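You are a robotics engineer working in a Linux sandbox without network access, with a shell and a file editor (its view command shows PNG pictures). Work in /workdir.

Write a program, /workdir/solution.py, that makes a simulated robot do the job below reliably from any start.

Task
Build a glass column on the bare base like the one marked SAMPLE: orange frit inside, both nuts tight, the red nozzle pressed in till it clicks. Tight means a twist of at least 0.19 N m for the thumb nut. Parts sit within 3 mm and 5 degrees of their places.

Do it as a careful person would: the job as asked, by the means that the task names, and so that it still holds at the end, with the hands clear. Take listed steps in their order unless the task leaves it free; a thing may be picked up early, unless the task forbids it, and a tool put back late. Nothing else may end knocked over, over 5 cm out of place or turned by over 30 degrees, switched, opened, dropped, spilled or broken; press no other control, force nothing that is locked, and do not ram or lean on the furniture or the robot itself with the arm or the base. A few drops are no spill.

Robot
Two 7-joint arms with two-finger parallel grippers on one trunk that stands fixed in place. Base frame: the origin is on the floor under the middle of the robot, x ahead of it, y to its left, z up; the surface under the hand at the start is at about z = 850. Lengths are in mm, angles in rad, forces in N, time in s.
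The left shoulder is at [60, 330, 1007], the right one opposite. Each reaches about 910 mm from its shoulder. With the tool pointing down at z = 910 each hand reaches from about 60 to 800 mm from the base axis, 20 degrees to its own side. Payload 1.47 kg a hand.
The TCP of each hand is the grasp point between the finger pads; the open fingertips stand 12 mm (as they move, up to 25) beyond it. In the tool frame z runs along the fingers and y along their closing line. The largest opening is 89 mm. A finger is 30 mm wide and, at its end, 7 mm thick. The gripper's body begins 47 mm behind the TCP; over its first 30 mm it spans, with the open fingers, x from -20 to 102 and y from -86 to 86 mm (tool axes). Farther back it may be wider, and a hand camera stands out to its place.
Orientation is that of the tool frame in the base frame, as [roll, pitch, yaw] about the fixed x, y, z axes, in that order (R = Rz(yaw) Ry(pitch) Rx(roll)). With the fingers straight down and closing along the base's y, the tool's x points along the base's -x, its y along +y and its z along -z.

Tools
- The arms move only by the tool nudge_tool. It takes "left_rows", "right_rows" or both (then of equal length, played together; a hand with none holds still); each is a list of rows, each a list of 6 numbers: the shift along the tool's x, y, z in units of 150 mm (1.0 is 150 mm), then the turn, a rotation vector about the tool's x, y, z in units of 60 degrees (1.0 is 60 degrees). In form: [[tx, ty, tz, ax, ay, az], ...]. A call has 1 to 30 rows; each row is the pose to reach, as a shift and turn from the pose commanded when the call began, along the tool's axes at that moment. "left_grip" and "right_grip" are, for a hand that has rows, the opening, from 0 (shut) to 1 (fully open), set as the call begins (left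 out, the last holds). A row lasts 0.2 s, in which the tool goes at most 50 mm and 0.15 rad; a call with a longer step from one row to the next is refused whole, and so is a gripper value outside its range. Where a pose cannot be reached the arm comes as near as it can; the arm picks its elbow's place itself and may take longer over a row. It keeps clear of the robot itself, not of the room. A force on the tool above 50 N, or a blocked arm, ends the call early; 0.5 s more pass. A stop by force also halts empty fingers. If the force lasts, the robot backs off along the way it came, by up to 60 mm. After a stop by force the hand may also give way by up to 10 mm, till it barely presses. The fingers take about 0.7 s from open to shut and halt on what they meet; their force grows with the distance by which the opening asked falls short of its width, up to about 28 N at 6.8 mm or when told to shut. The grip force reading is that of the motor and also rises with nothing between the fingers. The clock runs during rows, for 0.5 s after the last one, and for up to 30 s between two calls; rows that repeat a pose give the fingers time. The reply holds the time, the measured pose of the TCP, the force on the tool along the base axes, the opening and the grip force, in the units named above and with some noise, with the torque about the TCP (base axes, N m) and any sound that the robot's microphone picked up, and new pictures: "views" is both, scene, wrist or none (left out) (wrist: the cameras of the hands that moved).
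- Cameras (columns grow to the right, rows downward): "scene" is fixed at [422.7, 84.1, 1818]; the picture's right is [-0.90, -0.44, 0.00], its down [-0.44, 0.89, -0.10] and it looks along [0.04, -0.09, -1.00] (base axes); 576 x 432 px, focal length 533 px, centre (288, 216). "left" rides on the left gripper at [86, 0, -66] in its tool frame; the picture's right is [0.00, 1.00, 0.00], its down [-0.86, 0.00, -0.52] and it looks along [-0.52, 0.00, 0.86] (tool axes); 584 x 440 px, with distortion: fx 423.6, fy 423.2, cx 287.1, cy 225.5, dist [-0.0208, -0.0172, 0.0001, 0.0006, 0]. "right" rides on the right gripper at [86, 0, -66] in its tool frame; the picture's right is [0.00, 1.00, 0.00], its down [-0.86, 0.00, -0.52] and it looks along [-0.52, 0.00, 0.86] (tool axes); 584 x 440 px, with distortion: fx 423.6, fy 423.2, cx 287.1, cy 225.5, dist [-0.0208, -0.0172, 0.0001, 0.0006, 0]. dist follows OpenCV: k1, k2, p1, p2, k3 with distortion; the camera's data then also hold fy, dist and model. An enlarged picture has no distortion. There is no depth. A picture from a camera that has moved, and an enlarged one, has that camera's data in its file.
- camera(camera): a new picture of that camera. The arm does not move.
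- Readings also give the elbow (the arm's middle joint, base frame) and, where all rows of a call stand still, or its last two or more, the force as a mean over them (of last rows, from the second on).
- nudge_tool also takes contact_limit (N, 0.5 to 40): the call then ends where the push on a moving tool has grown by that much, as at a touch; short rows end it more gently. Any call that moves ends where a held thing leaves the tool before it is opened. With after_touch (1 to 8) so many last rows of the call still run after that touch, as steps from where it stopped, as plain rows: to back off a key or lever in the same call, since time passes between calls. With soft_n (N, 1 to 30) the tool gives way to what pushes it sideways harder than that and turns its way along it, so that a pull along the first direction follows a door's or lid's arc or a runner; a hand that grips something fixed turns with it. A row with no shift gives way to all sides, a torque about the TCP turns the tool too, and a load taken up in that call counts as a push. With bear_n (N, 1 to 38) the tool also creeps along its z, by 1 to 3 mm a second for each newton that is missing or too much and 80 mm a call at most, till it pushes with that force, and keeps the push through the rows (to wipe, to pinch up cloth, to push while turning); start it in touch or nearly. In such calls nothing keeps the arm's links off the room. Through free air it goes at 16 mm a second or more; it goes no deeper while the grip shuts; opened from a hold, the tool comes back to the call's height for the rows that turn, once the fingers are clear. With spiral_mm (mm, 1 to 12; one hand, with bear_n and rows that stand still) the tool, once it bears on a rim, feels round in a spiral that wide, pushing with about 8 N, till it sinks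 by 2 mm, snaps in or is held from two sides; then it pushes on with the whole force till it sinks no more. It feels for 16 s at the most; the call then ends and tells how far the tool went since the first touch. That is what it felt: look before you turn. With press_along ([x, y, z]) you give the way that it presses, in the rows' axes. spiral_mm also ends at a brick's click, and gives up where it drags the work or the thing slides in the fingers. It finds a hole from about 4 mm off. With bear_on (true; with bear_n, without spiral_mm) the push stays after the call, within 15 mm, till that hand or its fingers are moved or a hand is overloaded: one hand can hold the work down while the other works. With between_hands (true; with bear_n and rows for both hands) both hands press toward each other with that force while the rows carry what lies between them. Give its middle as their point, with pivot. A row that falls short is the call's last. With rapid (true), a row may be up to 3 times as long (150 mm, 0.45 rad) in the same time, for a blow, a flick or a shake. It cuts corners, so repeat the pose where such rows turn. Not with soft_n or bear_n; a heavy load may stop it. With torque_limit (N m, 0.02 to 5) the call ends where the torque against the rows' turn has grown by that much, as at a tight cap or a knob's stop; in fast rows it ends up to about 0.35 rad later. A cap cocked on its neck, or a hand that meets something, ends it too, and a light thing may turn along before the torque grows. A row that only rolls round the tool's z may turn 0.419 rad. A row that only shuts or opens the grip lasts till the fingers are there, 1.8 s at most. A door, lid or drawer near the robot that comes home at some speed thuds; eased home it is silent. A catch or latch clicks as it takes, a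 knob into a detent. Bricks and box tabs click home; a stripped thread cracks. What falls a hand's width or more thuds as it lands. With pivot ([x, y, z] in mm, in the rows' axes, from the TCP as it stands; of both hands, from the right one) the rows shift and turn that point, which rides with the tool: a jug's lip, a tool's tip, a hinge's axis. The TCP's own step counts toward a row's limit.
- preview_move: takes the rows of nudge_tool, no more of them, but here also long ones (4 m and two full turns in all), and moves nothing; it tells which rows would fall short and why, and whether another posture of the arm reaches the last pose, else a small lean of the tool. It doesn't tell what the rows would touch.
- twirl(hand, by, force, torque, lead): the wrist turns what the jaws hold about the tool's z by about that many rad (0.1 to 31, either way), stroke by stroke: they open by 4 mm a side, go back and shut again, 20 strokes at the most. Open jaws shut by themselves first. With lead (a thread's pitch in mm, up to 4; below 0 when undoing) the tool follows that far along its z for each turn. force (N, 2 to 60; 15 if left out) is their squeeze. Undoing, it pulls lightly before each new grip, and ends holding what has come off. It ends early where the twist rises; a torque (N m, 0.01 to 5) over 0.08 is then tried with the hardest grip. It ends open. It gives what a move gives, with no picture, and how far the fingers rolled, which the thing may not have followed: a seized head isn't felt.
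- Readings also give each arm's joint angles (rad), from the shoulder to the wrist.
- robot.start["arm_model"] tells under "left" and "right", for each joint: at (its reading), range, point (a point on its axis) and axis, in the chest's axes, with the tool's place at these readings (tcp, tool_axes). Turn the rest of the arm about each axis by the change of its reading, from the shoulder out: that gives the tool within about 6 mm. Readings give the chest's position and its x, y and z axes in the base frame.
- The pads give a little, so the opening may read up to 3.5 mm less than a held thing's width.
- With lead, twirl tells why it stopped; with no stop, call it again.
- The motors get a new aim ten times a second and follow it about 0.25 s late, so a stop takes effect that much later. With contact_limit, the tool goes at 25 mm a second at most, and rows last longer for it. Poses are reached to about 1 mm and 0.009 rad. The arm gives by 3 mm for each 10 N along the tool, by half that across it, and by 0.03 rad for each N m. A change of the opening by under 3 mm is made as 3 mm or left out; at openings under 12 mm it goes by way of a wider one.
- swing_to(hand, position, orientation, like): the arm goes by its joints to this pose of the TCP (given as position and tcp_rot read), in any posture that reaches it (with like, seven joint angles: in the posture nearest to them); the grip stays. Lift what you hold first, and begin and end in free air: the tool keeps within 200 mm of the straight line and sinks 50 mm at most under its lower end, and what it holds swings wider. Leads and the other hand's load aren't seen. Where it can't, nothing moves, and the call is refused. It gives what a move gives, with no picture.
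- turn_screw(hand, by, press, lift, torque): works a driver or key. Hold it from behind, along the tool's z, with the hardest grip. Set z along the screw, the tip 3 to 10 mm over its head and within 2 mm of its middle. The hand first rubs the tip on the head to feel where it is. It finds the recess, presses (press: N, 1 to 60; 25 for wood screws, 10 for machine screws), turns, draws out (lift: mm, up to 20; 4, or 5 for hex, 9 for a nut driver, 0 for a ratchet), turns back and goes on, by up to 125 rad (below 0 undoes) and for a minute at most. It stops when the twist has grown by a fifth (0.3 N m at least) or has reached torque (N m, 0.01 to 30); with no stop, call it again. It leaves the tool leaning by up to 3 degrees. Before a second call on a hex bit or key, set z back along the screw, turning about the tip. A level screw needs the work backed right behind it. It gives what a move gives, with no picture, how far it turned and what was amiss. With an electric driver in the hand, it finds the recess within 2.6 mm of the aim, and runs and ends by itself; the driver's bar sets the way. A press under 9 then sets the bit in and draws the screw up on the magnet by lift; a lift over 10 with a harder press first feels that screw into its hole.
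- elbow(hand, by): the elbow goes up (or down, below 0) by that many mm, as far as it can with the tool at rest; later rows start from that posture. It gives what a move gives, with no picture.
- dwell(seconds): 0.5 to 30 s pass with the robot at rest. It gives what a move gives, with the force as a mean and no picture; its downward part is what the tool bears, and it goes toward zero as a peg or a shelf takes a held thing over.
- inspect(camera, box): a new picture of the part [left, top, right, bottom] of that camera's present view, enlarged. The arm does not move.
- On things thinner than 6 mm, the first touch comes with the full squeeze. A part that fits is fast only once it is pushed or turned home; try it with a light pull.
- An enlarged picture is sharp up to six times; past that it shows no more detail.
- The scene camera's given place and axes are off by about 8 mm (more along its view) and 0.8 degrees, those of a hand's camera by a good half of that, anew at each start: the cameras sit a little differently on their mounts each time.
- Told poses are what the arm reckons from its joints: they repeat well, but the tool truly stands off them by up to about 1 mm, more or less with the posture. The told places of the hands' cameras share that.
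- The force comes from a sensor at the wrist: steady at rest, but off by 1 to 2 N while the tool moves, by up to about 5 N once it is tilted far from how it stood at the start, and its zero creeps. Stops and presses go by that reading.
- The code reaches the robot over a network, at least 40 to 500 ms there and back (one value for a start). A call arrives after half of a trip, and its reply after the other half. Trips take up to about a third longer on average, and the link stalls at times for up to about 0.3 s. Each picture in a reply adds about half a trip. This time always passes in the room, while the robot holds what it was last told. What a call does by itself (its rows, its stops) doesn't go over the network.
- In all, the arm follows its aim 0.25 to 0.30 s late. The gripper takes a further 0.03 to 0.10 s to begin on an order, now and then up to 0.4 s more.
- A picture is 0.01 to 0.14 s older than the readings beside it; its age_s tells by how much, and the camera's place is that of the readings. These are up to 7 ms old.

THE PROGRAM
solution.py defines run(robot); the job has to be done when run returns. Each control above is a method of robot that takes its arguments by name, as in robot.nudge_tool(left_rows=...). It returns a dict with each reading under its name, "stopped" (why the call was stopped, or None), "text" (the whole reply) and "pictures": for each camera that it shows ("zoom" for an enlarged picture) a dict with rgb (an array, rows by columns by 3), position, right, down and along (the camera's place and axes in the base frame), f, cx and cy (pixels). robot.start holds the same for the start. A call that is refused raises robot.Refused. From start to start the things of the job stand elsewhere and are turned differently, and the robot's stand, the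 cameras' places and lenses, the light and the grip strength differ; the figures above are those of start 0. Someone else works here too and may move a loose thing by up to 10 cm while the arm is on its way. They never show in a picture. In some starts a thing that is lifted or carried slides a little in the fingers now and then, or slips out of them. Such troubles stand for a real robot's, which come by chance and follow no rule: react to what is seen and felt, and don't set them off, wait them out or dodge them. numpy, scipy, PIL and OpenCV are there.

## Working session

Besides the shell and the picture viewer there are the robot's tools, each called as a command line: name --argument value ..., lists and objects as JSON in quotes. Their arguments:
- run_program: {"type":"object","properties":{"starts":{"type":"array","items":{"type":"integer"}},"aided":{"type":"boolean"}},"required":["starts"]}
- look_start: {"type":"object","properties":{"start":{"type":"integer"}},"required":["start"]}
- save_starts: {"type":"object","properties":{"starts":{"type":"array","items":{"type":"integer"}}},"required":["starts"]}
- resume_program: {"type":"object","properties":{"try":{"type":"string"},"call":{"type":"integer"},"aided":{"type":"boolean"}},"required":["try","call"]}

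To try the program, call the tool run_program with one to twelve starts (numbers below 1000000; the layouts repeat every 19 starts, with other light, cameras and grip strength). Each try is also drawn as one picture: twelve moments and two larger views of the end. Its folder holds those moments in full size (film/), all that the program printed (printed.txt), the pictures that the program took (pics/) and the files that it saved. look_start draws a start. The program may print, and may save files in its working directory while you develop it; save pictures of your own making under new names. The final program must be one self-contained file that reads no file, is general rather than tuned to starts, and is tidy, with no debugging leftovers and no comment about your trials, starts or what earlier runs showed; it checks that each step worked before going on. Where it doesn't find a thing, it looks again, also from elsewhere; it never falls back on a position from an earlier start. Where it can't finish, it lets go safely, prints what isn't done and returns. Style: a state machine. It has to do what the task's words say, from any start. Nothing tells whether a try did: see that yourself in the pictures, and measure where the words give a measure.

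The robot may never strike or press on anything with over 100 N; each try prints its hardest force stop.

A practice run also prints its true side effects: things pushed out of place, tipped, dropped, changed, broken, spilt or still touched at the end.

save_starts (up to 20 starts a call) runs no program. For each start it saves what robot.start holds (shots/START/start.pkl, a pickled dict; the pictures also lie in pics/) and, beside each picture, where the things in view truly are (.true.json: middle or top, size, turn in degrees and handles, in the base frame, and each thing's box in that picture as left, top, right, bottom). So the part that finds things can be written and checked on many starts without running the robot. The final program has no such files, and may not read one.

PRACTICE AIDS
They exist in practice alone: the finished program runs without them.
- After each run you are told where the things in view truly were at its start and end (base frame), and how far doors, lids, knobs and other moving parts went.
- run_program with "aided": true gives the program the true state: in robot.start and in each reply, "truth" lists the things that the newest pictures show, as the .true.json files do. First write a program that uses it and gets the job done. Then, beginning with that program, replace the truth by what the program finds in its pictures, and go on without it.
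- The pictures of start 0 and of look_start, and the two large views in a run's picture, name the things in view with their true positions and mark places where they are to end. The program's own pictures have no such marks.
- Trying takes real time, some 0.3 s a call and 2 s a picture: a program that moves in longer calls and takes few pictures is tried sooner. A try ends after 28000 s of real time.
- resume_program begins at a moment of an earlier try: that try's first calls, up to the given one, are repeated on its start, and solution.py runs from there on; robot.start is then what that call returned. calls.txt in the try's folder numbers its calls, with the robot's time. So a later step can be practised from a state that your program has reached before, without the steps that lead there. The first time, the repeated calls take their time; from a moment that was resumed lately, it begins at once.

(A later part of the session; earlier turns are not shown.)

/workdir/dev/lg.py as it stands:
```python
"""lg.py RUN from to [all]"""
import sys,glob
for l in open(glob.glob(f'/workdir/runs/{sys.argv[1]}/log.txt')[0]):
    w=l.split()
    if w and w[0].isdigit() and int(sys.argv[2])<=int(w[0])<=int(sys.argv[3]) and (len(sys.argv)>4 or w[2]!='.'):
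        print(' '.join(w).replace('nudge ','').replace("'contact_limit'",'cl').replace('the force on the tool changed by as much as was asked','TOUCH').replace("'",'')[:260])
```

```bash
cd /workdir && python3 dev/lg.py 023_start9 66 92 a;  python3 dev/lg.py 023_start9 93 400 | grep -v -e PLAN -e ' base [23] .* s 0.[3-9]' | cut -c1-150
```

```text
66 194 . r 7 p [456.7, -212.4, 1047.5] F [-0.3, -0.4, -0.2] Mz -0.02 w 46.0 0.0
66 194 CHECK 0
67 198 . r 13 p [519.1, -191.7, 1047.8] F [-0.2, -0.5, 0.0] Mz 0.0 w 46.0 0.1
68 199 . r 1 {right_grip: 1.0} p [519.0, -191.7, 1047.7] F [-0.1, -0.6, 0.0] Mz -0.01 w 88.9 0.1
69 200 . r 1 {views: wrist} p [519.0, -191.7, 1047.7] F [-0.2, -0.5, 0.0] Mz 0.0 w 88.9 0.2
70 203 . r 8 p [490.8, -155.2, 1046.8] F [0.4, -0.1, 0.4] Mz 0.0 w 88.9 0.0
71 204 . r 1 {views: wrist} p [491.0, -155.4, 1046.8] F [0.4, 0.0, 0.2] Mz 0.0 w 88.9 0.1
71 204 base 2 base [ 456.3 -214.5 855.6] tilt 0.0 s 0.42 yaw -75.0 err [-0.7 -2.5 -1.4] ttilt 0
71 204 check outlet block [ 456. -213.3 879.5] tilt 0.0 s 0.54 off [-1.2 0.1 0.9] err [ 0. -1.3 -0.5] ttilt 0
71 204 PLAN 1
71 204 plan left seal ring direct pitch 48 [-13.4 0. 22.8]
71 204 PICK 1
72 210 . r 15 p [199.2, -478.6, 1152.3] F [0.2, -0.3, 0.4] Mz -0.01 w 88.9 0.0
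73 215 . l 18 p [597.5, 217.2, 1042.8] F [-0.3, 0.7, 0.1] Mz -0.08 w 88.9 0.0
74 217 . l 1 {left_grip: 0.47} p [597.4, 217.3, 1043.0] F [-0.1, 0.8, 0.1] Mz -0.08 w 42.1 0.2
75 218 . l 1 {views: wrist} p [597.4, 217.3, 1043.0] F [-0.2, 0.8, 0.2] Mz -0.09 w 42.1 0.0
75 218 part seal ring [603.7 218.2 853.2] tilt 0.0 s 0.81 raw 0.81 err [-1.3 -0.8 -0.8] ttilt 0
76 224 . l 14 {cl: 5} p [596.9, 216.7, 912.4] F [-0.2, 0.6, 0.3] Mz -0.07 w 42.1 0.0
77 226 . l 1 {views: wrist} p [596.9, 216.7, 912.7] F [-0.1, 0.9, 0.3] Mz -0.09 w 42.1 0.1
77 226 part seal ring [603.4 218. 853.8] tilt 0.0 s 0.83 raw 0.83 err [-1.6 -1. -0.2] ttilt 0
78 228 . l 3 {cl: 5} p [596.8, 215.3, 888.0] F [-0.3, 0.6, 0.3] Mz -0.07 w 42.1 0.0
79 229 . l 1 {cl: 5} p [597.2, 216.3, 888.5] F [-0.3, 0.3, 0.2] Mz -0.04 w 42.1 0.1
80 230 . l 1 {cl: 5} p [597.1, 216.3, 888.4] F [-0.3, 0.4, 0.3] Mz -0.06 w 42.1 0.2
81 233 . l 7 {cl: 3.0} p [596.8, 215.4, 877.7] F [-0.2, 0.3, 0.1] Mz -0.03 w 42.1 0.2
82 234 . l 1 {left_grip: 0.28} p [596.8, 215.4, 878.1] F [-0.3, 0.7, 0.4] Mz -0.07 w 22.9 21.7
83 235 . l 4 {cl: 5} p [596.7, 215.5, 881.3] F [-0.5, 0.9, -0.3] Mz -0.1 w 25.2 1.7 row 1 (left hand): the held thing left the tool
83 235 !! PICK: the left hand was stopped in row 1 (left hand): the held thing left the tool; the commanded pose is now the measured one
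83 235 RECOVER 1
84 239 . l 15 p [596.2, 215.8, 1051.9] F [0.1, 0.9, 0.1] Mz -0.09 w 25.2 1.8
85 241 . l 1 {views: wrist} p [596.5, 215.1, 1051.8] F [-0.5, 0.7, -0.1] Mz -0.08 w 25.2 2.1
85 241 hand seal ring [-13.9 -0.1 23.1] moved [-0.6 -0.1 -0.1] pitch -0.1 s 0.74 err [-1.2 -0.6 -1.1] ttilt 0
85 241 PLAN 1
85 241 plan left seal ring direct pitch 48 [-13.9 -0.1 23.1]
85 241 INSERT 1
86 245 . l 15 p [437.3, -172.2, 1053.1] F [-0.6, 0.8, 0.2] Mz -0.09 w 25.2 1.6
87 246 . l 1 {views: wrist} p [437.5, -171.9, 1053.4] F [-0.3, 0.8, 0.2] Mz -0.09 w 25.2 1.6
88 249 . l 7 p [461.4, -260.0, 1052.8] F [-0.6, 0.6, 0.5] Mz -0.07 w 25.2 1.5
89 250 . l 1 {views: wrist} p [461.4, -259.8, 1052.3] F [-0.5, 0.7, 0.1] Mz -0.08 w 25.2 1.9
89 250 hand seal ring [-14. -0.2 23.1] moved [-0.1 -0.1 0.1] pitch -0.2 s 0.72 err [-0.2 0.1 -0.5] ttilt 0
89 250 base 2 base [ 456. -212.9 856.1] tilt 0.0 s 0.55 yaw -76.4 err [-1. -0.9 -0.9] ttilt 0
90 253 . l 6 p [449.0, -215.2, 1052.5] F [-0.5, 0.7, 0.2] Mz -0.09 w 25.2 1.3
91 259 . l 13 {cl: 5} p [450.0, -214.5, 931.7] F [-0.5, 0.9, 0.4] Mz -0.1 w 25.2 2.1
92 260 . l 1 {views: wrist} p [450.0, -214.6, 931.7] F [-0.3, 0.6, 0.3] Mz -0.06 w 25.2 2.3
92 260 hand seal ring [-14. -0.2 23.2] moved [-0. -0.1 0.1] pitch -0.2 s 0.74 err [-1.5 -1. -0.2] ttilt 0
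92 260 base 3 base [ 455.7 -213.1 855.7] tilt 0.0 s 0.00 yaw -76.2 err [-1.3 -1.1 -1.3] ttilt 0
92 260 !! INSERT: the base is not where it was
92 260 RECOVER 1
94 266 hand seal ring [-14. -0.2 23.2] moved [-0. 0. 0.] pitch -0.2 s 0.72 err [-0.6 -0.6 -0.8] ttilt 0
94 266 SEARCH 1
128 348 base 6 base [ 456.1 -213.2 856.2] tilt 0.0 s 0.51 yaw 103.8 err [-0.9 -1.2 -0.8] ttilt 0
128 348 stock level 848.7 edge 300.0 | base [ 456.1 -213.2 856.2] tilt 0.0 s 0.51 | parts board [499.3 116. 856.6] tilt 0.0 s 0.80 | seal ring [685.8 
128 348 plan left seal ring direct pitch 49 [-14. -0.2 23.2]
128 348 INSERT 1
133 381 hand seal ring [-14.1 -0.2 23. ] moved [-0.1 -0. -0.2] pitch -0.1 s 0.71 err [-1.1 -0.2 -0.5] ttilt 0
136 391 hand seal ring [-14.1 -0.2 23.1] moved [ 0. -0. 0.] pitch -0.1 s 0.75 err [-0.5 0.1 0.1] ttilt 1
146 426 CHECK 1
151 441 check seal ring [ 457.6 -215.1 884.2] tilt 0.0 s 0.65 off [-0.1 -0.4 1. ] err [-0.4 -1.1 0.2] ttilt 0
151 441 plan right glass tube direct pitch 0 [-0. 0. 39.9]
151 441 PICK 2
154 449 part glass tube [ 567.1 -139.2 891.3] tilt 0.0 s 0.32 raw 0.32 err [ 0.1 -0.2 -0.7] ttilt 0
156 454 part glass tube [ 566.8 -139.8 891.4] tilt 0.0 s 0.36 raw 0.36 err [-0.2 -0.8 -0.6] ttilt 0
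164 470 hand glass tube [-0.4 0. 40.4] moved [-0.1 0. -0.2] pitch -0.2 s 0.44 err [-0.4 -1. -0.9] ttilt 0
164 470 plan right glass tube direct pitch 0 [-0.4 0. 40.4]
164 470 INSERT 2
168 479 hand glass tube [-0.4 -0. 40.4] moved [-0. -0. 0.] pitch -0.1 s 0.50 err [-0.5 -1.5 -1. ] ttilt 0
171 489 hand glass tube [-0.3 0.1 40.4] moved [ 0.1 0.1 -0.1] pitch -0.1 s 0.47 err [-0.8 -1.8 -0.6] ttilt 0
177 502 CHECK 2
182 511 check glass tube [ 457.5 -214.1 929.8] tilt 0.0 s 0.44 off [ 0.6 -0.3 0.4] err [-0.5 -1.1 -0.2] ttilt 0
182 511 plan right frit direct pitch 0 [-0. 0. 23.5]
182 511 PICK 3
185 520 part frit [594.7 14.7 857.3] tilt 0.0 s 0.70 raw 0.70 err [-0.3 -1.3 -0.7] ttilt 0
187 528 part frit [595.1 14.6 857.5] tilt 0.0 s 0.82 raw 0.82 err [ 0.1 -1.4 -0.5] ttilt 0
195 542 hand frit [-0.4 0. 23.3] moved [-0.3 0. 0.1] pitch 0.0 s 0.63 err [ 0.1 -1.4 -0.6] ttilt 0
195 542 plan right frit direct pitch -0 [-0.4 0. 23.3]
195 542 INSERT 3
199 551 hand frit [-0.1 -0. 24.2] moved [ 0.2 -0. 0.9] pitch -0.1 s 0.61 err [ 0.7 -1.3 0.3] ttilt 0
202 557 hand frit [-0.4 -0. 24.5] moved [-0.2 0. 0.3] pitch -0.0 s 0.66 err [ 0.3 -1.1 -0.3] ttilt 0
210 571 CHECK 3
215 580 check frit [ 456.5 -214.6 903.3] tilt 0.0 s 0.53 off [0.2 0.6 0.3] err [-0.5 -1.6 -0.7] ttilt 0
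215 580 plan right inlet block direct pitch 0 [-0. 0. 23.6]
215 580 PICK 4
218 588 part inlet block [381.2 138.7 860.6] tilt 0.0 s 0.68 raw 0.68 err [ 0.2 -1.3 -1.4] ttilt 0
220 595 part inlet block [381.4 138.7 860.8] tilt 0.0 s 0.72 raw 0.72 err [ 0.4 -1.3 -1.2] ttilt 0
228 610 hand inlet block [-0.7 0. 24. ] moved [-0.4 0. -0. ] pitch -0.7 s 0.78 err [ 0.3 -1.2 -1.5] ttilt 0
228 610 plan right inlet block direct pitch 1 [-0.7 0. 24. ]
228 610 INSERT 4
232 619 hand inlet block [-0.7 0. 24.1] moved [-0. -0. 0.1] pitch -0.0 s 0.74 err [-0.4 -1.9 -1. ] ttilt 0
235 625 hand inlet block [-0.7 0. 24.1] moved [ 0. -0. 0.] pitch -0.0 s 0.73 err [ 0.3 -1.2 -0.5] ttilt 0
243 644 CHECK 4
248 654 check inlet block [ 456.8 -214.1 975.8] tilt 0.0 s 0.67 off [ 0.5 0.3 -0.1] err [-0.2 -1.1 -1.2] ttilt 0
248 654 plan right thumb nut direct pitch 0 [-0. 0. 20.9]
248 654 PICK 5
251 662 part thumb nut [460.9 -48. 857.8] tilt 0.0 s 0.69 raw 0.69 err [-0.1 -1. -0.2] ttilt 0
253 670 part thumb nut [460.9 -48. 857.4] tilt 0.0 s 0.69 raw 0.69 err [-0.1 -1. -0.6] ttilt 0
258 680 hand thumb nut [ 0.1 -0. 20.3] moved [ 0.1 -0. -0.6] pitch 0.0 s 0.72 err [-0.1 -0.7 -0.3] ttilt 1
258 680 plan right thumb nut direct pitch -0 [ 0.1 -0. 20.3]
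258 680 INSERT 5
262 689 hand thumb nut [ 0.2 -0. 20.2] moved [ 0.1 0. -0.1] pitch -0.1 s 0.67 err [ 0.4 -0.7 -0.6] ttilt 1
265 695 hand thumb nut [ 0.3 -0. 20.1] moved [ 0.1 -0. -0.1] pitch 0.2 s 0.73 err [ 1. -0.6 0.2] ttilt 1
270 705 CHECK 5
275 714 check thumb nut [ 465.5 -247. 1002.9] tilt 0.0 s 0.70 off [-0.7 -1.1 1.5] err [ 0.5 -1. -0.1] ttilt 0
275 714 SCREW 5
287 846 CHECK 5
292 855 check thumb nut [ 466.1 -247.4 998.3] tilt 0.0 s 0.65 off [-1.1 -1.4 -3.3] err [ 1.1 -0.4 0.3] ttilt 0
292 855 SCREW 5
301 910 CHECK 5
306 919 check thumb nut [ 466.3 -247.6 996.4] tilt 0.0 s 0.62 off [-0.9 -1. -5.2] err [ 1.3 -0.6 0.4] ttilt 0
306 919 plan right thumb nut direct pitch 0 [-0. 0. 23.9]
306 919 PICK 6
309 927 part thumb nut [ 323. -194.6 858.8] tilt 0.0 s 0.71 raw 0.71 err [-0. -0.6 0.8] ttilt 0
311 934 part thumb nut [ 323.7 -194.8 858.1] tilt 0.0 s 0.71 raw 0.71 err [ 0.7 -0.8 0.1] ttilt 0
319 949 hand thumb nut [ 0.2 0. 24.1] moved [-0. 0. 0.1] pitch 0.2 s 0.65 err [-0. -0.6 -0.1] ttilt 1
319 949 plan right thumb nut direct pitch -0 [ 0.2 0. 24.1]
319 949 INSERT 6
323 957 hand thumb nut [ 0.2 0. 24.1] moved [-0. -0. 0.1] pitch -0.0 s 0.69 err [ 0.9 -0.4 -0. ] ttilt 1
326 962 hand thumb nut [ 0.2 0. 24.1] moved [-0. 0. 0.] pitch -0.1 s 0.67 err [ 0.5 -1.3 0.4] ttilt 0
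335 980 CHECK 6
340 988 check thumb nut [ 448.7 -181.4 1001.8] tilt 0.0 s 0.63 off [ 1.7 -0.1 0.4] err [-0.3 -0.4 -1.2] ttilt 0
340 988 SCREW 6
354 1114 CHECK 6
359 1124 base 2 base [ 449.1 -215.6 855.8] tilt 0.0 s 0.00 yaw 98.9 err [ 0.1 -1.6 -1.2] ttilt 0
359 1124 !! CHECK: the base is not where it was
359 1124 RECOVER 6
359 1124 SEARCH 6
394 1209 base 6 base [ 449. -215.2 856. ] tilt 0.0 s 0.47 yaw 91.0 err [ 0. -1.2 -1. ] ttilt 0
394 1209 stock level 848.7 edge 300.0 | base [ 449. -215.2 856. ] tilt 0.0 s 0.47 | parts board [499.3 115.6 856.9] tilt 0.0 s 0.75 | thumb nut [549.3
394 1209 RECOVER 6
394 1209 SEARCH 6
```

```bash
cd /workdir; ls; wc -l src/*.py dev/*.py; cat src/80_job.py
```

```text
dev
mont.py
pics
runs
shots
solution.py
src
src_v0
start0
tab.py
v
   102 src/10_geometry.py
   253 src/20_shapes.py
   230 src/30_views.py
   198 src/35_find.py
   100 src/40_calib.py
    32 src/45_near.py
   162 src/50_bench.py
   220 src/60_arm.py
   131 src/70_plan.py
   379 src/80_job.py
     8 dev/build.py
     5 dev/cache0.py
    42 dev/cal0.py
    18 dev/col0.py
    21 dev/col1.py
    39 dev/common.py
    13 dev/det0.py
    34 dev/dims.py
    14 dev/ed.py
    17 dev/exp1.py
    37 dev/exp2.py
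    15 dev/exp3.py
    15 dev/exp4.py
    23 dev/exp5.py
    16 dev/exp6.py
    16 dev/exp7.py
    12 dev/exp8.py
    12 dev/exp9.py
    51 dev/exp_lib.py
    20 dev/fing.py
     9 dev/hard.py
    89 dev/hooks.py
     6 dev/lg.py
    40 dev/lib0.py
    32 dev/meas.py
    15 dev/plan0.py
     5 dev/rel0.py
    17 dev/sheet.py
   128 dev/survey_prog.py
  2576 total


# ---------------------------------------------------------------------------
# The job.
# ---------------------------------------------------------------------------

# Where each hand looks in a survey: so far behind the bench's edge and out to its own side,
# toward that azimuth and down at that elevation.
SURVEY = ((170, 80, 0, 58), (160, 260, 55, 60), (140, 400, 75, 66), (150, 260, 115, 68),
          (280, 240, 180, 86), (280, 30, 205, 88), (130, 110, 240, 74), (170, 120, 290, 58))
MOST_ATTEMPTS = 8       # at any one step


class State(enum.Enum):
    """Each state is carried out by the method of ColumnBuilder that bears its name."""
    SURVEY = enum.auto()
    PLAN = enum.auto()
    SEARCH = enum.auto()
    PICK = enum.auto()
    SET_DOWN = enum.auto()
    INSERT = enum.auto()
    CHECK = enum.auto()
    SCREW = enum.auto()
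    TIGHTEN = enum.auto()
    RECOVER = enum.auto()
    FINISH = enum.auto()
    DONE = enum.auto()


class ColumnBuilder:
    def __init__(self, robot):
        self.link, self.bench = Link(robot), Bench()
        self.arms = [Arm(self.link, side, self.bench) for side in ("left", "right")]
        self.arm = self.arms[0]     # the one at work; the other is parked
        self.part = self.planner = self.transfer = None
        self.calibrated = self.nuts_tight = self.clicked = False
        self.attempts = 0

    def run(self):
        state = State.SURVEY
        while state is not State.DONE:
            state = self.step(state)

    def step(self, state):
        try:
            return getattr(self, state.name.lower())()
        except Setback as setback:
            print(f"{state.name}: {setback}")
            self.attempts += 1
            return State.RECOVER if self.attempts < MOST_ATTEMPTS else State.FINISH

    # ----- What the states share -----

    @property
    def fitting(self):
        return FITTINGS[len(self.bench.fitted)]

    def use(self, arm):
        for other in self.arms:
            if other is not arm:
                other.park()
        self.arm = arm
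        return arm

    def look_over_bench(self, arm):
        """Pictures of the arm's half of the bench, from other places at each new attempt."""
        self.use(arm)
        views = []
        for ahead, aside, azimuth, elevation in SURVEY:
            target = np.array([self.bench.near_edge + ahead, arm.sign * aside, self.bench.level])
            target += min(self.attempts, 2) * 20 * heading(2.4 * self.attempts)
            arm.travel(looking(target, 410 if elevation > 80 else 430,
                               arm.sign * azimuth * DEG, elevation * DEG))
            views.append(arm.look())
        return views

    def easiest(self, choices):
        """Of several lists of tool poses, the arm and the list that strain the least."""
        def cost(choice):
            arm, tools = choice
            rolling = abs(arm.reach.roll(tools[0]) - arm.reach.roll(arm.pose))
            return sum(map(arm.reach.strain, tools)) + 0.5 * rolling + 6 * (arm is not self.arm)

        arm, tools = min(itertools.product(self.arms, choices), key=cost)
        if cost((arm, tools)) == np.inf:
            raise Setback("the column is out of reach")
        return self.use(arm), tools

    def look_at_column(self, level):
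        """Two pictures of that level of the column, from the side where no rod is in the way."""
        target = apply(self.bench.base.pose, level * Z)
        across = azimuth_of(self.bench.base.pose[:3, 1])
        distance = (self.bench.skyline.ceiling + 85 - target[2]) / np.sin(56 * DEG)
        arm, tools = self.easiest(
            [[looking(target, max(distance, 210), across + (side + skew + aside) * DEG, 56 * DEG)
              for aside in (-20, 20)] for side in (0, 180) for skew in (0, -25, 25)])
        views = []
        for tool in tools:
            arm.travel(tool)
            if arm.opening < 70:
                arm.grip(FULL_OPENING)
            views.append(arm.look())
        self.sight_base(views)
        return views

    def sight_base(self, views):
        self.bench.sight_base(views)
        if not self.bench.base.score:
            raise Setback("the base is not where it was")

    def sight_part(self, views):
        """Refine the pose of the part that is to be picked up."""
        part = self.part
        guess, _ = scan_edges(part.kind.solid, part.pose, views, lattice(*[np.arange(-4, 4.1)] * 2, [0]))
        part.pose = refit(part.kind, guess, views).pose
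        part.score = edge_support(part.kind.solid, part.pose, views[-1:])
        if not convincing(part):
            part.score = 0.0
            raise Setback(f"the {part.kind.name} is not where it was")

    def sight_load(self, view):
        """Measure how the part sits in the fingers."""
        arm, kind = self.arm, self.arm.load.kind
        arm.load = fit_in_hand(arm.load, view)
        squeezed = kind is RING or arm.opening > kind.width - kind.squeeze + 1.5
        if not squeezed or (kind is RING and not convincing(arm.load)):
            arm.load = None
            raise Setback(f"the {kind.name} is not in the fingers")

    def let_go(self):
        arm = self.arm
        self.part.pose = arm.pose @ arm.load.pose
        arm.load = None
        arm.grip(self.planner.roomy_opening(arm, arm.pose))
        arm.creep(arm.reach.eased(shifted(arm.pose, HOVER * Z)))
        arm.rise()

    def over_seat(self, height):
        """The tool pose that holds the part so high over its seat."""
        part = shifted(self.bench.seat(self.fitting), height * Z) @ self.transfer.goal
        return part @ inverse(self.arm.load.pose)

    def height_over_seat(self):
        return self.arm.pose[2, 3] - self.over_seat(0)[2, 3]

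    def press_till_click(self, idle_force):
        """Push down in small steps and give way sideways, so that the nozzle goes in straight."""
        arm = self.arm
        for _ in range(25):
            push = arm.force - idle_force
            if self.heard_click() or push[2] > 26 or self.height_over_seat() < -2.5:
                break
            arm.shift(GIVE[0] * flat(push) - 0.9 * Z)
        self.clicked |= self.heard_click()

    def heard_click(self):
        return "snap" in self.link.heard or "click" in self.link.heard

    def reach_round_nut(self, middle, tip_level):
        """Set open fingers round a nut on the column, rolled back to leave room for turning."""
        position = middle + (tip_level + tip_reach(NUT.width)) * Z
        arm, _ = self.easiest([[hanging(position, azimuth * DEG)] for azimuth in range(-90, 91, 45)])
        tool = hanging(position, azimuth_of(position - arm.reach.shoulder) + 1.3)
        arm.travel(tool)
        arm.grip(NUT.width + 11)
        arm.creep(tool)
        arm.settle(tool)
        return arm

    # ----- The states -----

    def survey(self):
        for arm in self.arms:
            arm.park()
            arm.grip(FULL_OPENING)
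        picture = self.link.robot.camera(camera="scene")["pictures"]["scene"]
        self.bench.near_edge = sighted_edge(picture, self.bench.level)
        views_by_hand = [self.look_over_bench(arm) for arm in self.arms]
        calibrate(self.bench, views_by_hand, [arm.opening for arm in self.arms])
        self.calibrated = True
        self.bench.take_stock(sum(views_by_hand, []))
        self.bench.map_clutter(sum(views_by_hand, []))
        return State.PLAN

    def search(self):
        """Look the whole bench over again, since something has been moved or has fallen."""
        views = [view for arm in self.arms for view in self.look_over_bench(arm)]
        self.bench.take_stock(views)
        self.bench.map_clutter(views)
        if self.missing():
            raise Setback(f"the {self.missing().name} is nowhere to be seen")
        return State.PLAN

    def missing(self):
        """The kind of thing that the next step needs and whose place is not known."""
        kind = self.fitting.kind
        at_hand = (any(arm.load for arm in self.arms)
                   or any(part.kind is kind and part.score for part in self.bench.loose))
        return BASE if not self.bench.base.score else None if at_hand else kind

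    def plan(self):
        bench = self.bench
        if len(bench.fitted) == len(FITTINGS) or self.attempts >= MOST_ATTEMPTS:
            return State.FINISH
        if self.missing():
            return State.SEARCH
        if self.fitting.kind is NOZZLE and not self.nuts_tight:
            return State.TIGHTEN
        holding = any(arm.load for arm in self.arms)
        if not holding:
            self.part = max((part for part in bench.loose if part.kind is self.fitting.kind),
                            key=lambda part: (part.score > 0, part.tilt))
        self.planner = Planner(bench, self.arms, self.part, self.fitting)
        bench.skyline = self.planner.relief
        holds = self.planner.holds()
        self.transfer = self.planner.to_column(holds) or self.planner.to_bench(holds)
        if not self.transfer:
            self.part.score = 0.0
            raise Setback(f"there is no safe way to move the {self.part.kind.name}")
        if not holding:
            return State.PICK
        if self.transfer.direct:
            self.transfer.goal = inverse(bench.seat(self.fitting)) @ self.transfer.goal
            return State.INSERT
        return State.SET_DOWN

    def pick(self):
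        arm, part, kind = self.use(self.transfer.arm), self.part, self.part.kind
        part.pose = self.transfer.source

        def over_part(height):
            tool = part.pose @ inverse(self.transfer.load.pose)
            return shifted(tool, height * way_out(tool))

        arm.travel(over_part(HOVER))
        arm.grip(self.planner.roomy_opening(arm, over_part(0)))
        views = [arm.look()]
        self.sight_part(views)
        arm.creep(over_part(HOVER))
        self.sight_part(views + [arm.look()])
        arm.settle(over_part(kind.solid.corners[:, 2].max() - kind.tip_levels[0] + 4))
        arm.feel(over_part(0))
        if arm.pose[2, 3] > over_part(2.5)[2, 3]:
            raise Setback(f"the fingers met something beside the {kind.name}")
        arm.grip(kind.width - kind.squeeze)
        middle = apply(inverse(arm.pose), part.middle) * (X + Z)
        arm.load, part.score = Thing(kind, pose(middle, self.transfer.load.pose[:3, :3])), 0.0
        arm.creep(shifted(arm.pose, HOVER * Z))
        self.sight_load(arm.look())
        return State.PLAN

    def set_down(self):
        """Put the part on a free spot, from which it can be taken in a better way."""
        arm = self.use(self.transfer.arm)
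        arm.travel(self.transfer.goal @ inverse(arm.load.pose))
        self.sight_load(arm.look())
        tool = self.transfer.goal @ inverse(arm.load.pose)
        arm.creep(shifted(tool, 8 * Z))
        arm.feel(shifted(tool, -3 * Z))
        self.let_go()
        self.part.score = 1.0
        self.attempts += 1
        self.sight_part([arm.look()])
        return State.PLAN

    def insert(self):
        arm, fitting = self.use(self.transfer.arm), self.fitting
        views = []
        for side in (-1, 1):
            tool = self.over_seat(fitting.entry + 15)
            arm.travel(shifted(tool, 45 * side * tool[:3, 1]))
            views.append(arm.look())
        self.sight_load(views[-1])
        self.sight_base(views)
        arm.travel(self.over_seat(fitting.entry + 8))
        arm.creep(self.over_seat(fitting.entry + 8))
        views.insert(0, arm.look())
        self.sight_load(views[0])
        self.sight_base(views)
        arm.settle(self.over_seat(fitting.entry + 3))
        idle_force, self.link.heard = arm.force, ""
        arm.feel(self.over_seat(fitting.entry - 5))
        if self.height_over_seat() > fitting.entry - 2.5:
            arm.bear(6, spiral_mm=3)
        deepest = fitting.release if fitting.release else -2.5
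        if self.height_over_seat() > deepest + 1:
            arm.feel(shifted(arm.pose, (deepest - self.height_over_seat()) * Z), force=4)
        if fitting.kind is NOZZLE:
            self.press_till_click(idle_force)
        elif self.height_over_seat() > fitting.slide + 1:
            arm.bear(6, spiral_mm=2)
        if self.height_over_seat() > fitting.slide + 1:
            raise Setback(f"the {fitting.kind.name} does not go onto its seat")
        arm.relax(idle_force)
        self.let_go()
        return State.CHECK

    def check(self):
        """See whether the part sits in its place."""
        bench, fitting, part = self.bench, self.fitting, self.part
        views = self.look_at_column(fitting.seat[2])
        seen = fit_on_column(fitting, bench.base.pose, views)
        part.pose = seen.pose
        off = apply(inverse(bench.base.pose), seen.middle) - fitting.seat
        if not convincing(seen):
            raise Setback(f"the {part.kind.name} is not on the column")
        if part.kind is NUT and length(flat(off)) < 3 and off[2] < 2.5:
            if fitting.seat[2] + off[2] > NUT_HOME + 1.8:
                return State.SCREW
            bench.fitted.append(fitting)
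        elif length(off) < 2.5 and seen.tilt < 5 * DEG and (self.clicked or part.kind is not NOZZLE):
            bench.fitted.append(fitting)
        else:
            part.score = seen.score
            raise Setback(f"the {part.kind.name} does not sit right")
        bench.loose.remove(part)
        self.attempts = 0
        return State.PLAN

    def screw(self):
        """Run a nut down, but not quite: one nut alone would tip the block under it."""
        height = apply(inverse(self.bench.base.pose), self.part.middle)[2]
        slack = min(height, self.fitting.seat[2]) - NUT_HOME
        left = 2 * np.pi * (slack - 0.5) / THREAD_PITCH
        middle = self.part.middle
        self.attempts += 1
        for _ in range(4):
            arm = self.reach_round_nut(middle, -3)
            self.link.call("twirl", hand=arm.side, by=float(min(left, 17)), lead=THREAD_PITCH)
            rolled = self.link.reply["fingers rolled"]
            left, middle = left - rolled, middle - THREAD_PITCH * rolled / (2 * np.pi) * Z
            if left < 0.5 or self.link.reply["stopped"]:
                break
        arm.rise()
        return State.CHECK

    def tighten(self):
        """Turn the nuts in turns until both resist. Pressing down keeps the base from spinning."""
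        resisted = 0
        for stroke in range(24):
            if stroke % 6 == 5:
                self.look_at_column(NUT_HOME)
            middle = apply(self.bench.base.pose, (-1) ** stroke * ROD_X * X + NUT_HOME * Z)
            arm = self.reach_round_nut(middle, -1)
            idle_force, idle_twist = arm.force, arm.read("wrist_torque")[2]
            arm.grip(0)
            arm.bear(8)
            twist = arm.read("wrist_torque")[2] - idle_twist
            stopped = arm.nudge([turning(0.07 * row * Z) for row in range(1, 31)], bear_n=8,
                                torque_limit=float(max(TIGHT_TWIST - twist, 0.12)))
            resisted = resisted + 1 if stopped and "torque" in self.link.reply["stopped"] else 0
            arm.relax(idle_force)
            arm.grip(NUT.width + 11)
            arm.rise()
            if resisted == 4:
                break
        else:
            raise Setback("the thumb nuts do not get tight")
        self.look_at_column(NUT_HOME)
        self.nuts_tight, self.attempts = True, 0
        return State.PLAN

    def recover(self):
        """Get into free air and see whether the part is still held."""
        self.arm.rise()
        if self.arm.load:
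            self.sight_load(self.arm.look())
        return State.PLAN if self.calibrated else State.SURVEY

    def finish(self):
        for arm in self.arms:
            arm.park()
        left = [fitting.kind.name for fitting in FITTINGS[len(self.bench.fitted):]]
        print(f"Not fitted: {', '.join(left)}." if left else "The column is built.")
        return State.DONE


def run(robot):
    ColumnBuilder(robot).run()
```

```bash
cd /workdir; cat src/60_arm.py; cat dev/hooks.py dev/build.py
```

```text
# ---------------------------------------------------------------------------
# The arms.
# ---------------------------------------------------------------------------

FULL_OPENING = 88.9
GIVE = np.array([0.15, 0.15, 0.3])      # mm for each newton, along the tool's axes


class Setback(Exception):
    """A step did not go as it should."""


def hanging(position, azimuth):
    """The tool pointing down, with its camera on that side."""
    return pose(position, turn(azimuth * Z) @ turn(np.pi * X))


def looking(target, distance, azimuth, elevation):
    """The tool pose from which its camera looks at the target."""
    along = heading(azimuth) * np.cos(elevation) - Z * np.sin(elevation)
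    right = heading(azimuth + np.pi / 2)
    camera = pose(target - distance * along, np.c_[right, np.cross(along, right), along])
    return camera @ inverse(MOUNT)


class Reach:
    """The tool poses that an arm can take, judged by where they put its wrist."""

    WRIST_BACK, WRIST_ASIDE, FULL_STRETCH = 247, 76, 640

    def __init__(self, shoulder):
        self.shoulder = shoulder

    def span(self, position, way):
        return position - self.WRIST_BACK * way - self.shoulder

    def outward(self, position, way):
        span = self.span(position, way)
        return unit(span - (span @ way) * way)

    def wrist(self, tool):
        position, way = tool[:3, 3], tool[:3, 2]
        return position - self.WRIST_BACK * way - self.WRIST_ASIDE * self.outward(position, way)

    def stretch(self, tool):
        return length(self.wrist(tool) - self.shoulder)

    def roll(self, tool):
        x, y, _ = self.outward(tool[:3, 3], tool[:3, 2]) @ tool[:3, :3]
        return np.arctan2(-y, x)

    def strain(self, tool):
        """How awkward a pose is; infinite if it is out of reach."""
        stretch, roll, lean = self.stretch(tool), abs(self.roll(tool)), angle(tool[:3, 2], -Z)
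        bend = angle(tool[:3, 2], self.span(tool[:3, 3], tool[:3, 2]))
        if (250 < stretch <= self.FULL_STRETCH and roll + 0.55 * lean < 2.75
                and 45 * DEG < bend < 160 * DEG and lean < 100 * DEG):
            return max(stretch - 560, 0) / 60 + (roll / 2) ** 4 + 1.5 * lean
        return np.inf

    def eased(self, tool):
        """The pose, leaning away from the shoulder as far as it must to be in reach."""
        for _ in range(45):
            if self.stretch(tool) <= self.FULL_STRETCH:
                break
            axis = unit(np.cross(tool[:3, 2], tool[:3, 3] - self.shoulder))
            tool = nudged(tool, np.r_[0, 0, 0, DEG * axis])
        return tool

    def line(self, start, end, step):
        """Poses along a straight way, rolling round the side that the wrist allows."""
        rolls, lean = (self.roll(start), self.roll(end)), swing(start[:3, 2], end[:3, 2])
        shift = end[:3, 3] - start[:3, 3]
        for count in range(int(length(shift) / step) + 1, 200):
            poses = [start]
            for share in np.arange(1, count + 1) / count:
                position, way = start[:3, 3] + share * shift, turn(share * lean) @ start[:3, 2]
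                x = turn(np.interp(share, (0, 1), rolls) * way) @ self.outward(position, way)
                poses.append(pose(position, np.c_[x, np.cross(way, x), way]))
            if all(length(step_between(a, b)[3:]) < 0.14 for a, b in zip(poses, poses[1:])):
                return poses[1:]
        raise Setback("the wrist cannot follow that way")


class Link:
    """The robot, with its latest readings and the sounds that it has heard."""

    def __init__(self, robot):
        self.robot, self.reply, self.heard = robot, robot.start, ""

    def call(self, control, **arguments):
        try:
            self.reply = getattr(self.robot, control)(**arguments)
        except self.robot.Refused as refusal:
            raise Setback(f"the robot refused a call: {refusal}") from refusal
        self.heard += str(self.reply.get("heard", ""))


class Arm:
    def __init__(self, link, side, bench):
        self.link, self.side, self.bench = link, side, bench
        shoulder = link.reply["arm_model"][side]["point"][0]
        self.reach = Reach(np.add(link.reply["chest position"], shoulder))
        self.sign = np.sign(shoulder[1])
        self.camera = Camera()
        self.offset = np.zeros(3)   # from the told TCP to where the camera's told place puts it
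        self.load = None            # the thing in the fingers, with its pose in the tool frame

    def read(self, name):
        return np.array(self.link.reply[f"{self.side}_{name}"], float)

    @property
    def pose(self):
        rotation = Rotation.from_euler("xyz", self.read("tcp_rot")).as_matrix()
        return pose(self.read("position") + self.offset, rotation)

    @property
    def opening(self):
        return float(self.read("grip_width"))

    @property
    def force(self):
        return self.read("ft_force")

    def bulk(self, tool, opening, load=None):
        """Points on the outside of the hand, its load and the wrist."""
        points = [apply(tool, hand(round(opening)).skin), self.reach.wrist(tool) + WRIST.corners]
        if load:
            points.append(apply(tool @ load.pose, load.kind.solid.skin))
        return np.vstack(points)

    def raised(self, tool, opening, load):
        """The pose straight above at which the hand and its load are clear of everything."""
        return shifted(tool, self.bench.skyline.lift(self.bulk(tool, opening, load)) * Z)

    def nudge(self, steps, **options):
        """Play poses given in the present tool frame. Tells whether a limit asked for ended it."""
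        rows = [np.r_[step[:3, 3] / 150, turn_vector(step[:3, :3]) / (60 * DEG)].tolist()
                for step in steps]
        self.link.call("nudge_tool", **{f"{self.side}_rows": rows}, **options)
        if any("out of reach" in name for name in self.link.reply):
            raise Setback(f"the {self.side} hand fell short of a pose")
        return bool(self.link.reply["stopped"])

    def follow(self, corners, step, **options):
        """Go from pose to pose in straight lines. Tells whether the hand was stopped."""
        poses = [self.pose]
        for corner in corners:
            poses += self.reach.line(poses[-1], corner, step)
        return any(self.nudge(inverse(self.pose) @ poses[first:first + 30], **options)
                   for first in range(1, len(poses), 30))

    def move(self, *corners, step=40, **options):
        if self.follow(corners, step, **options):
            raise Setback(f"the {self.side} hand was {self.link.reply['stopped']}")

    def creep(self, target):
        """Move slowly where room is tight; nothing should be touched."""
        self.move(target, step=10, contact_limit=5)

    def feel(self, target, force=3.0):
        """Move toward a pose in short steps. Tells whether something was touched."""
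        step = max(length(target[:3, 3] - self.pose[:3, 3]) / 29, 1.5)
        return self.follow([target], step, contact_limit=force)

    def shift(self, by):
        self.nudge([pose(by @ self.pose[:3, :3])] * 2)

    def settle(self, target):
        """Aim again till the hand stands well over the pose; the joints stick a little."""
        for _ in range(4):
            miss = step_between(self.pose, target)
            if length(miss[:2]) < 0.35 and abs(miss[2]) < 1.5 and length(miss[3:]) < 0.008:
                break
            self.creep(target)

    def rise(self):
        """Go straight up into free air."""
        above = self.raised(self.pose, self.opening, self.load)
        if above[2, 3] > self.pose[2, 3] + 3:
            self.move(self.reach.eased(above), step=12)

    def travel(self, target):
        """Go over everything on the bench to a pose, or to free air above it."""
        poses = [self.pose] + self.reach.line(self.pose, target, 35)
        lifts = [self.raised(tool, self.opening, self.load)[2, 3] - tool[2, 3] for tool in poses]
        corners = [shifted(tool, lift * Z)
                   for tool, lift in zip(poses, ndimage.maximum_filter1d(lifts, 3))]
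        self.move(*map(self.reach.eased, corners + [shifted(target, lifts[-1] * Z)]), step=48)

    def park(self):
        place = hanging(self.reach.shoulder + [140, 150 * self.sign, 145], -80 * DEG * self.sign)
        if length(flat(place[:3, 3] - self.pose[:3, 3])) > 20:
            self.travel(place)

    def grip(self, opening):
        self.nudge([np.eye(4)], **{f"{self.side}_grip": float(np.clip(opening / FULL_OPENING, 0, 1))})

    def bear(self, force, **options):
        """Push straight down."""
        self.nudge([np.eye(4)] * 4, bear_n=force, press_along=(-self.pose[2, :3]).tolist(), **options)

    def relax(self, idle_force):
        """Give way to what pushes on the hand, so that it doesn't jump when the fingers open."""
        axes = self.pose[:3, :3]
        push = (self.force - idle_force) @ axes
        if length(push) > 2:
            self.shift(axes @ (GIVE * push))

    def look(self):
        self.nudge([np.eye(4)], views="wrist")
        view = View(self.link.reply["pictures"][self.side], self.camera)
        tool = view.told @ inverse(MOUNT)
        self.offset = tool[:3, 3] - self.read("position")
        view.covers = fingers(round(self.opening)).hulls(tool)
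        if self.load:
            view.covers += self.load.kind.solid.hulls(tool @ self.load.pose)
        return view


# ===== DEV HOOKS =====
import pickle as _pk, time as _time, traceback as _tb
np.set_printoptions(precision=1, suppress=True, linewidth=200)
_NAMES={'column base':BASE,'outlet block':OUTLET,'seal ring':RING,'column tube':TUBE,'frit':FRIT,'inlet block':INLET,'thumb nut':NUT,'inlet nozzle':NOZZLE,'column parts board':BOARD}
class _Dev:
    n=0; replies=[]; truth=None; clock=0; snaps={}; lines=[]; job=None; echo=False
def _log(*a):
    s=f'{_Dev.n:3d} {_Dev.clock:5.0f} '+' '.join(map(str,a)); _Dev.lines.append(s)
    if _Dev.echo: _print(s)
_print=print
def print(*a):
    _print(f'[{_Dev.n}]',*a) if not _Dev.echo else None; _log('!!',*a)
class _Rec:
    def __init__(s,r): s.r=r; s.start=r.start; s.Refused=r.Refused; s.keep(r.start,'start',{})
    def keep(s,rep,name,kw):
        d={k:v for k,v in rep.items() if k!='pictures'}; d['pictures']={c:{k:v for k,v in p.items() if k!='rgb'} for c,p in (rep.get('pictures') or {}).items()}
        _Dev.replies.append((_Dev.n,name,kw,d)); _Dev.clock=rep.get('clock',_Dev.clock)
        if rep.get('pictures'): _Dev.truth=rep.get('truth')
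    def __getattr__(s,name):
        def f(**kw):
            _Dev.n+=1
            rep=getattr(s.r,name)(**kw); s.keep(rep,name,kw)
            h=kw.get('hand') or ('left' if 'left_rows' in kw else 'right')
            o={k:(round(v,2) if isinstance(v,float) else v) for k,v in kw.items() if not k.endswith('_rows') and k not in('press_along','hand')}
            ex={a[:30]:b for a,b in rep.items() if not a.startswith(('left_','right_','chest','clock','text','pictures','truth','stopped','right joints','left joints','taken'))}
            if h+'_position' in rep: _log('   .',name[:5],h[0],len(kw.get(h+'_rows',[])),o or '','p',rep[h+'_position'],'F',rep[h+'_ft_force'],'Mz',rep[h+'_wrist_torque'][2],'w',rep[h+'_grip_width'],rep[h+'_grasp_force'],(rep['stopped'] or '').split(';')[0][10:],ex or '')
            return rep
        return f
def _err(kind,mid):
    c=[np.array(t['centre'],float)-(70*Z if kind is BASE else 0) for t in _Dev.truth or [] if _NAMES.get(t['name']) is kind]
    if not c: return ''
    i=int(np.argmin([length(x-mid) for x in c])); t=[t for t in _Dev.truth if _NAMES.get(t['name']) is kind][i]
    return f"err {mid-c[i]} ttilt {t.get('tilt')}"
def _wrap(cls,name,after):
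    f=getattr(cls,name)
    def g(self,*a,**k):
        r=f(self,*a,**k); after(self,r,*a); return r
    setattr(cls,name,g)
def _th(t): return f'{t.kind.name} {t.middle} tilt {t.tilt/DEG:.1f} s {t.score:.2f}'
_wrap(Bench,'sight_base',lambda b,r,v:_log(' base',len(v),_th(b.base),f'yaw {azimuth_of(b.base.pose[:3,0])/DEG:.1f}',_err(BASE,b.base.middle)))
_wrap(Bench,'map_clutter',lambda b,r,v:_log(' stock level',round(b.level,1),'edge',b.near_edge,'|',' | '.join(_th(t) for t in [b.base,b.board]+b.loose)))
_sp=ColumnBuilder.sight_part
def _sight_part(j,v):
    try: _sp(j,v)
    finally: _log(' part',_th(j.part),f'raw {edge_support(j.part.kind.solid,j.part.pose,v[-1:]):.2f}',_err(j.part.kind,j.part.middle))
ColumnBuilder.sight_part=_sight_part
_fih=fit_in_hand
def fit_in_hand(load,view,*a):
    r=_fih(load,view,*a); d=step_between(load.pose,r.pose); _log(' hand',r.kind.name,r.middle,'moved',d[:3],f'pitch {d[4]/DEG:.1f} s {r.score:.2f}',_err(r.kind,apply(view.told@inverse(MOUNT),r.middle))); return r
_foc=fit_on_column
def fit_on_column(f,base,views):
    r=_foc(f,base,views); _log(' check',_th(r),'off',apply(inverse(base),r.middle)-f.seat,_err(r.kind,r.middle)); return r
class _P(_pk.Pickler):
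    def persistent_id(s,o):
        if isinstance(o,Kind): return 'K'+o.name
        if isinstance(o,Fitting): return 'F%d'%FITTINGS.index(o)
        if isinstance(o,Link): return 'L'
        if isinstance(o,(Relief,Planner,View)): return 'N'
        if isinstance(o,type) and globals().get(o.__name__) is o: return 'C'+o.__name__
class _U(_pk.Unpickler):
    def persistent_load(s,i): return {'K':lambda:[k for k in _NAMES.values() if k.name==i[1:]][0],'F':lambda:FITTINGS[int(i[1:])],'L':lambda:s.link,'N':lambda:None,'C':lambda:globals()[i[1:]]}[i[0]]()
def _snap(j,state):
    import io,zlib; b=io.BytesIO(); _P(b).dump((state.name,j.__dict__)); _Dev.snaps.setdefault(_Dev.n,zlib.compress(b.getvalue(),1))
def _restore(robot,blob):
    import io,zlib; j=ColumnBuilder.__new__(ColumnBuilder); u=_U(io.BytesIO(zlib.decompress(blob))); u.link=Link(robot); name,d=u.load(); j.__dict__.update(d)
    j.bench.skyline=j.bench.relief()
    if j.part and len(j.bench.fitted)<8: j.planner=Planner(j.bench,j.arms,j.part,j.fitting)
    return j,State[name]
_step=ColumnBuilder.step
def _stepper(j,state):
    _snap(j,state); _log(state.name,len(j.bench.fitted)); r=_step(j,state)
    if state is State.PLAN and r in(State.PICK,State.INSERT,State.SET_DOWN):
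        t=j.transfer; u=t.load.pose[:3,2]; _log(' plan',t.arm.side,t.load.kind.name,'direct' if t.direct else f'relay {t.goal[:3,3]} {t.goal[2,2]:.0f}',f'pitch {np.arctan2(u[0],-u[2])/DEG:.0f}',t.load.middle)
    return r
ColumnBuilder.step=_stepper
_RESUME=None
def run(robot):
    t0=_time.time(); _Dev.n=_RESUME[0] if _RESUME else 0; _Dev.replies=[]; _Dev.snaps={}; _Dev.lines=[]
    robot=_Rec(robot)
    try:
        j,state=_restore(robot,_RESUME[1]) if _RESUME else (ColumnBuilder(robot),State.SURVEY); _Dev.job=j
        while state is not State.DONE: state=j.step(state)
    except Exception: print(_tb.format_exc()[-900:])
    finally:
        if not _Dev.echo:
            _pk.dump((_Dev.replies,_Dev.snaps),open('rec.pkl','wb')); open('log.txt','w').write('\n'.join(_Dev.lines)+'\n')
            _print('real',round(_time.time()-t0),'cpu',round(_time.process_time()))
"""build.py [final | RUN CALL]"""
import glob,sys,pickle
s=''.join(open(f).read() for f in sorted(glob.glob('/workdir/src/*.py')))
if sys.argv[1:]!=['final']:
    s+=open('/workdir/dev/hooks.py').read()
    if len(sys.argv)>2:
        sn=pickle.load(open(f'/workdir/runs/{sys.argv[1]}/rec.pkl','rb'))[1]; s+=f'_RESUME=({sys.argv[2]},{sn[int(sys.argv[2])]!r})\n'
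open('/workdir/solution.py','w').write(s); compile(s,'s','exec')
```

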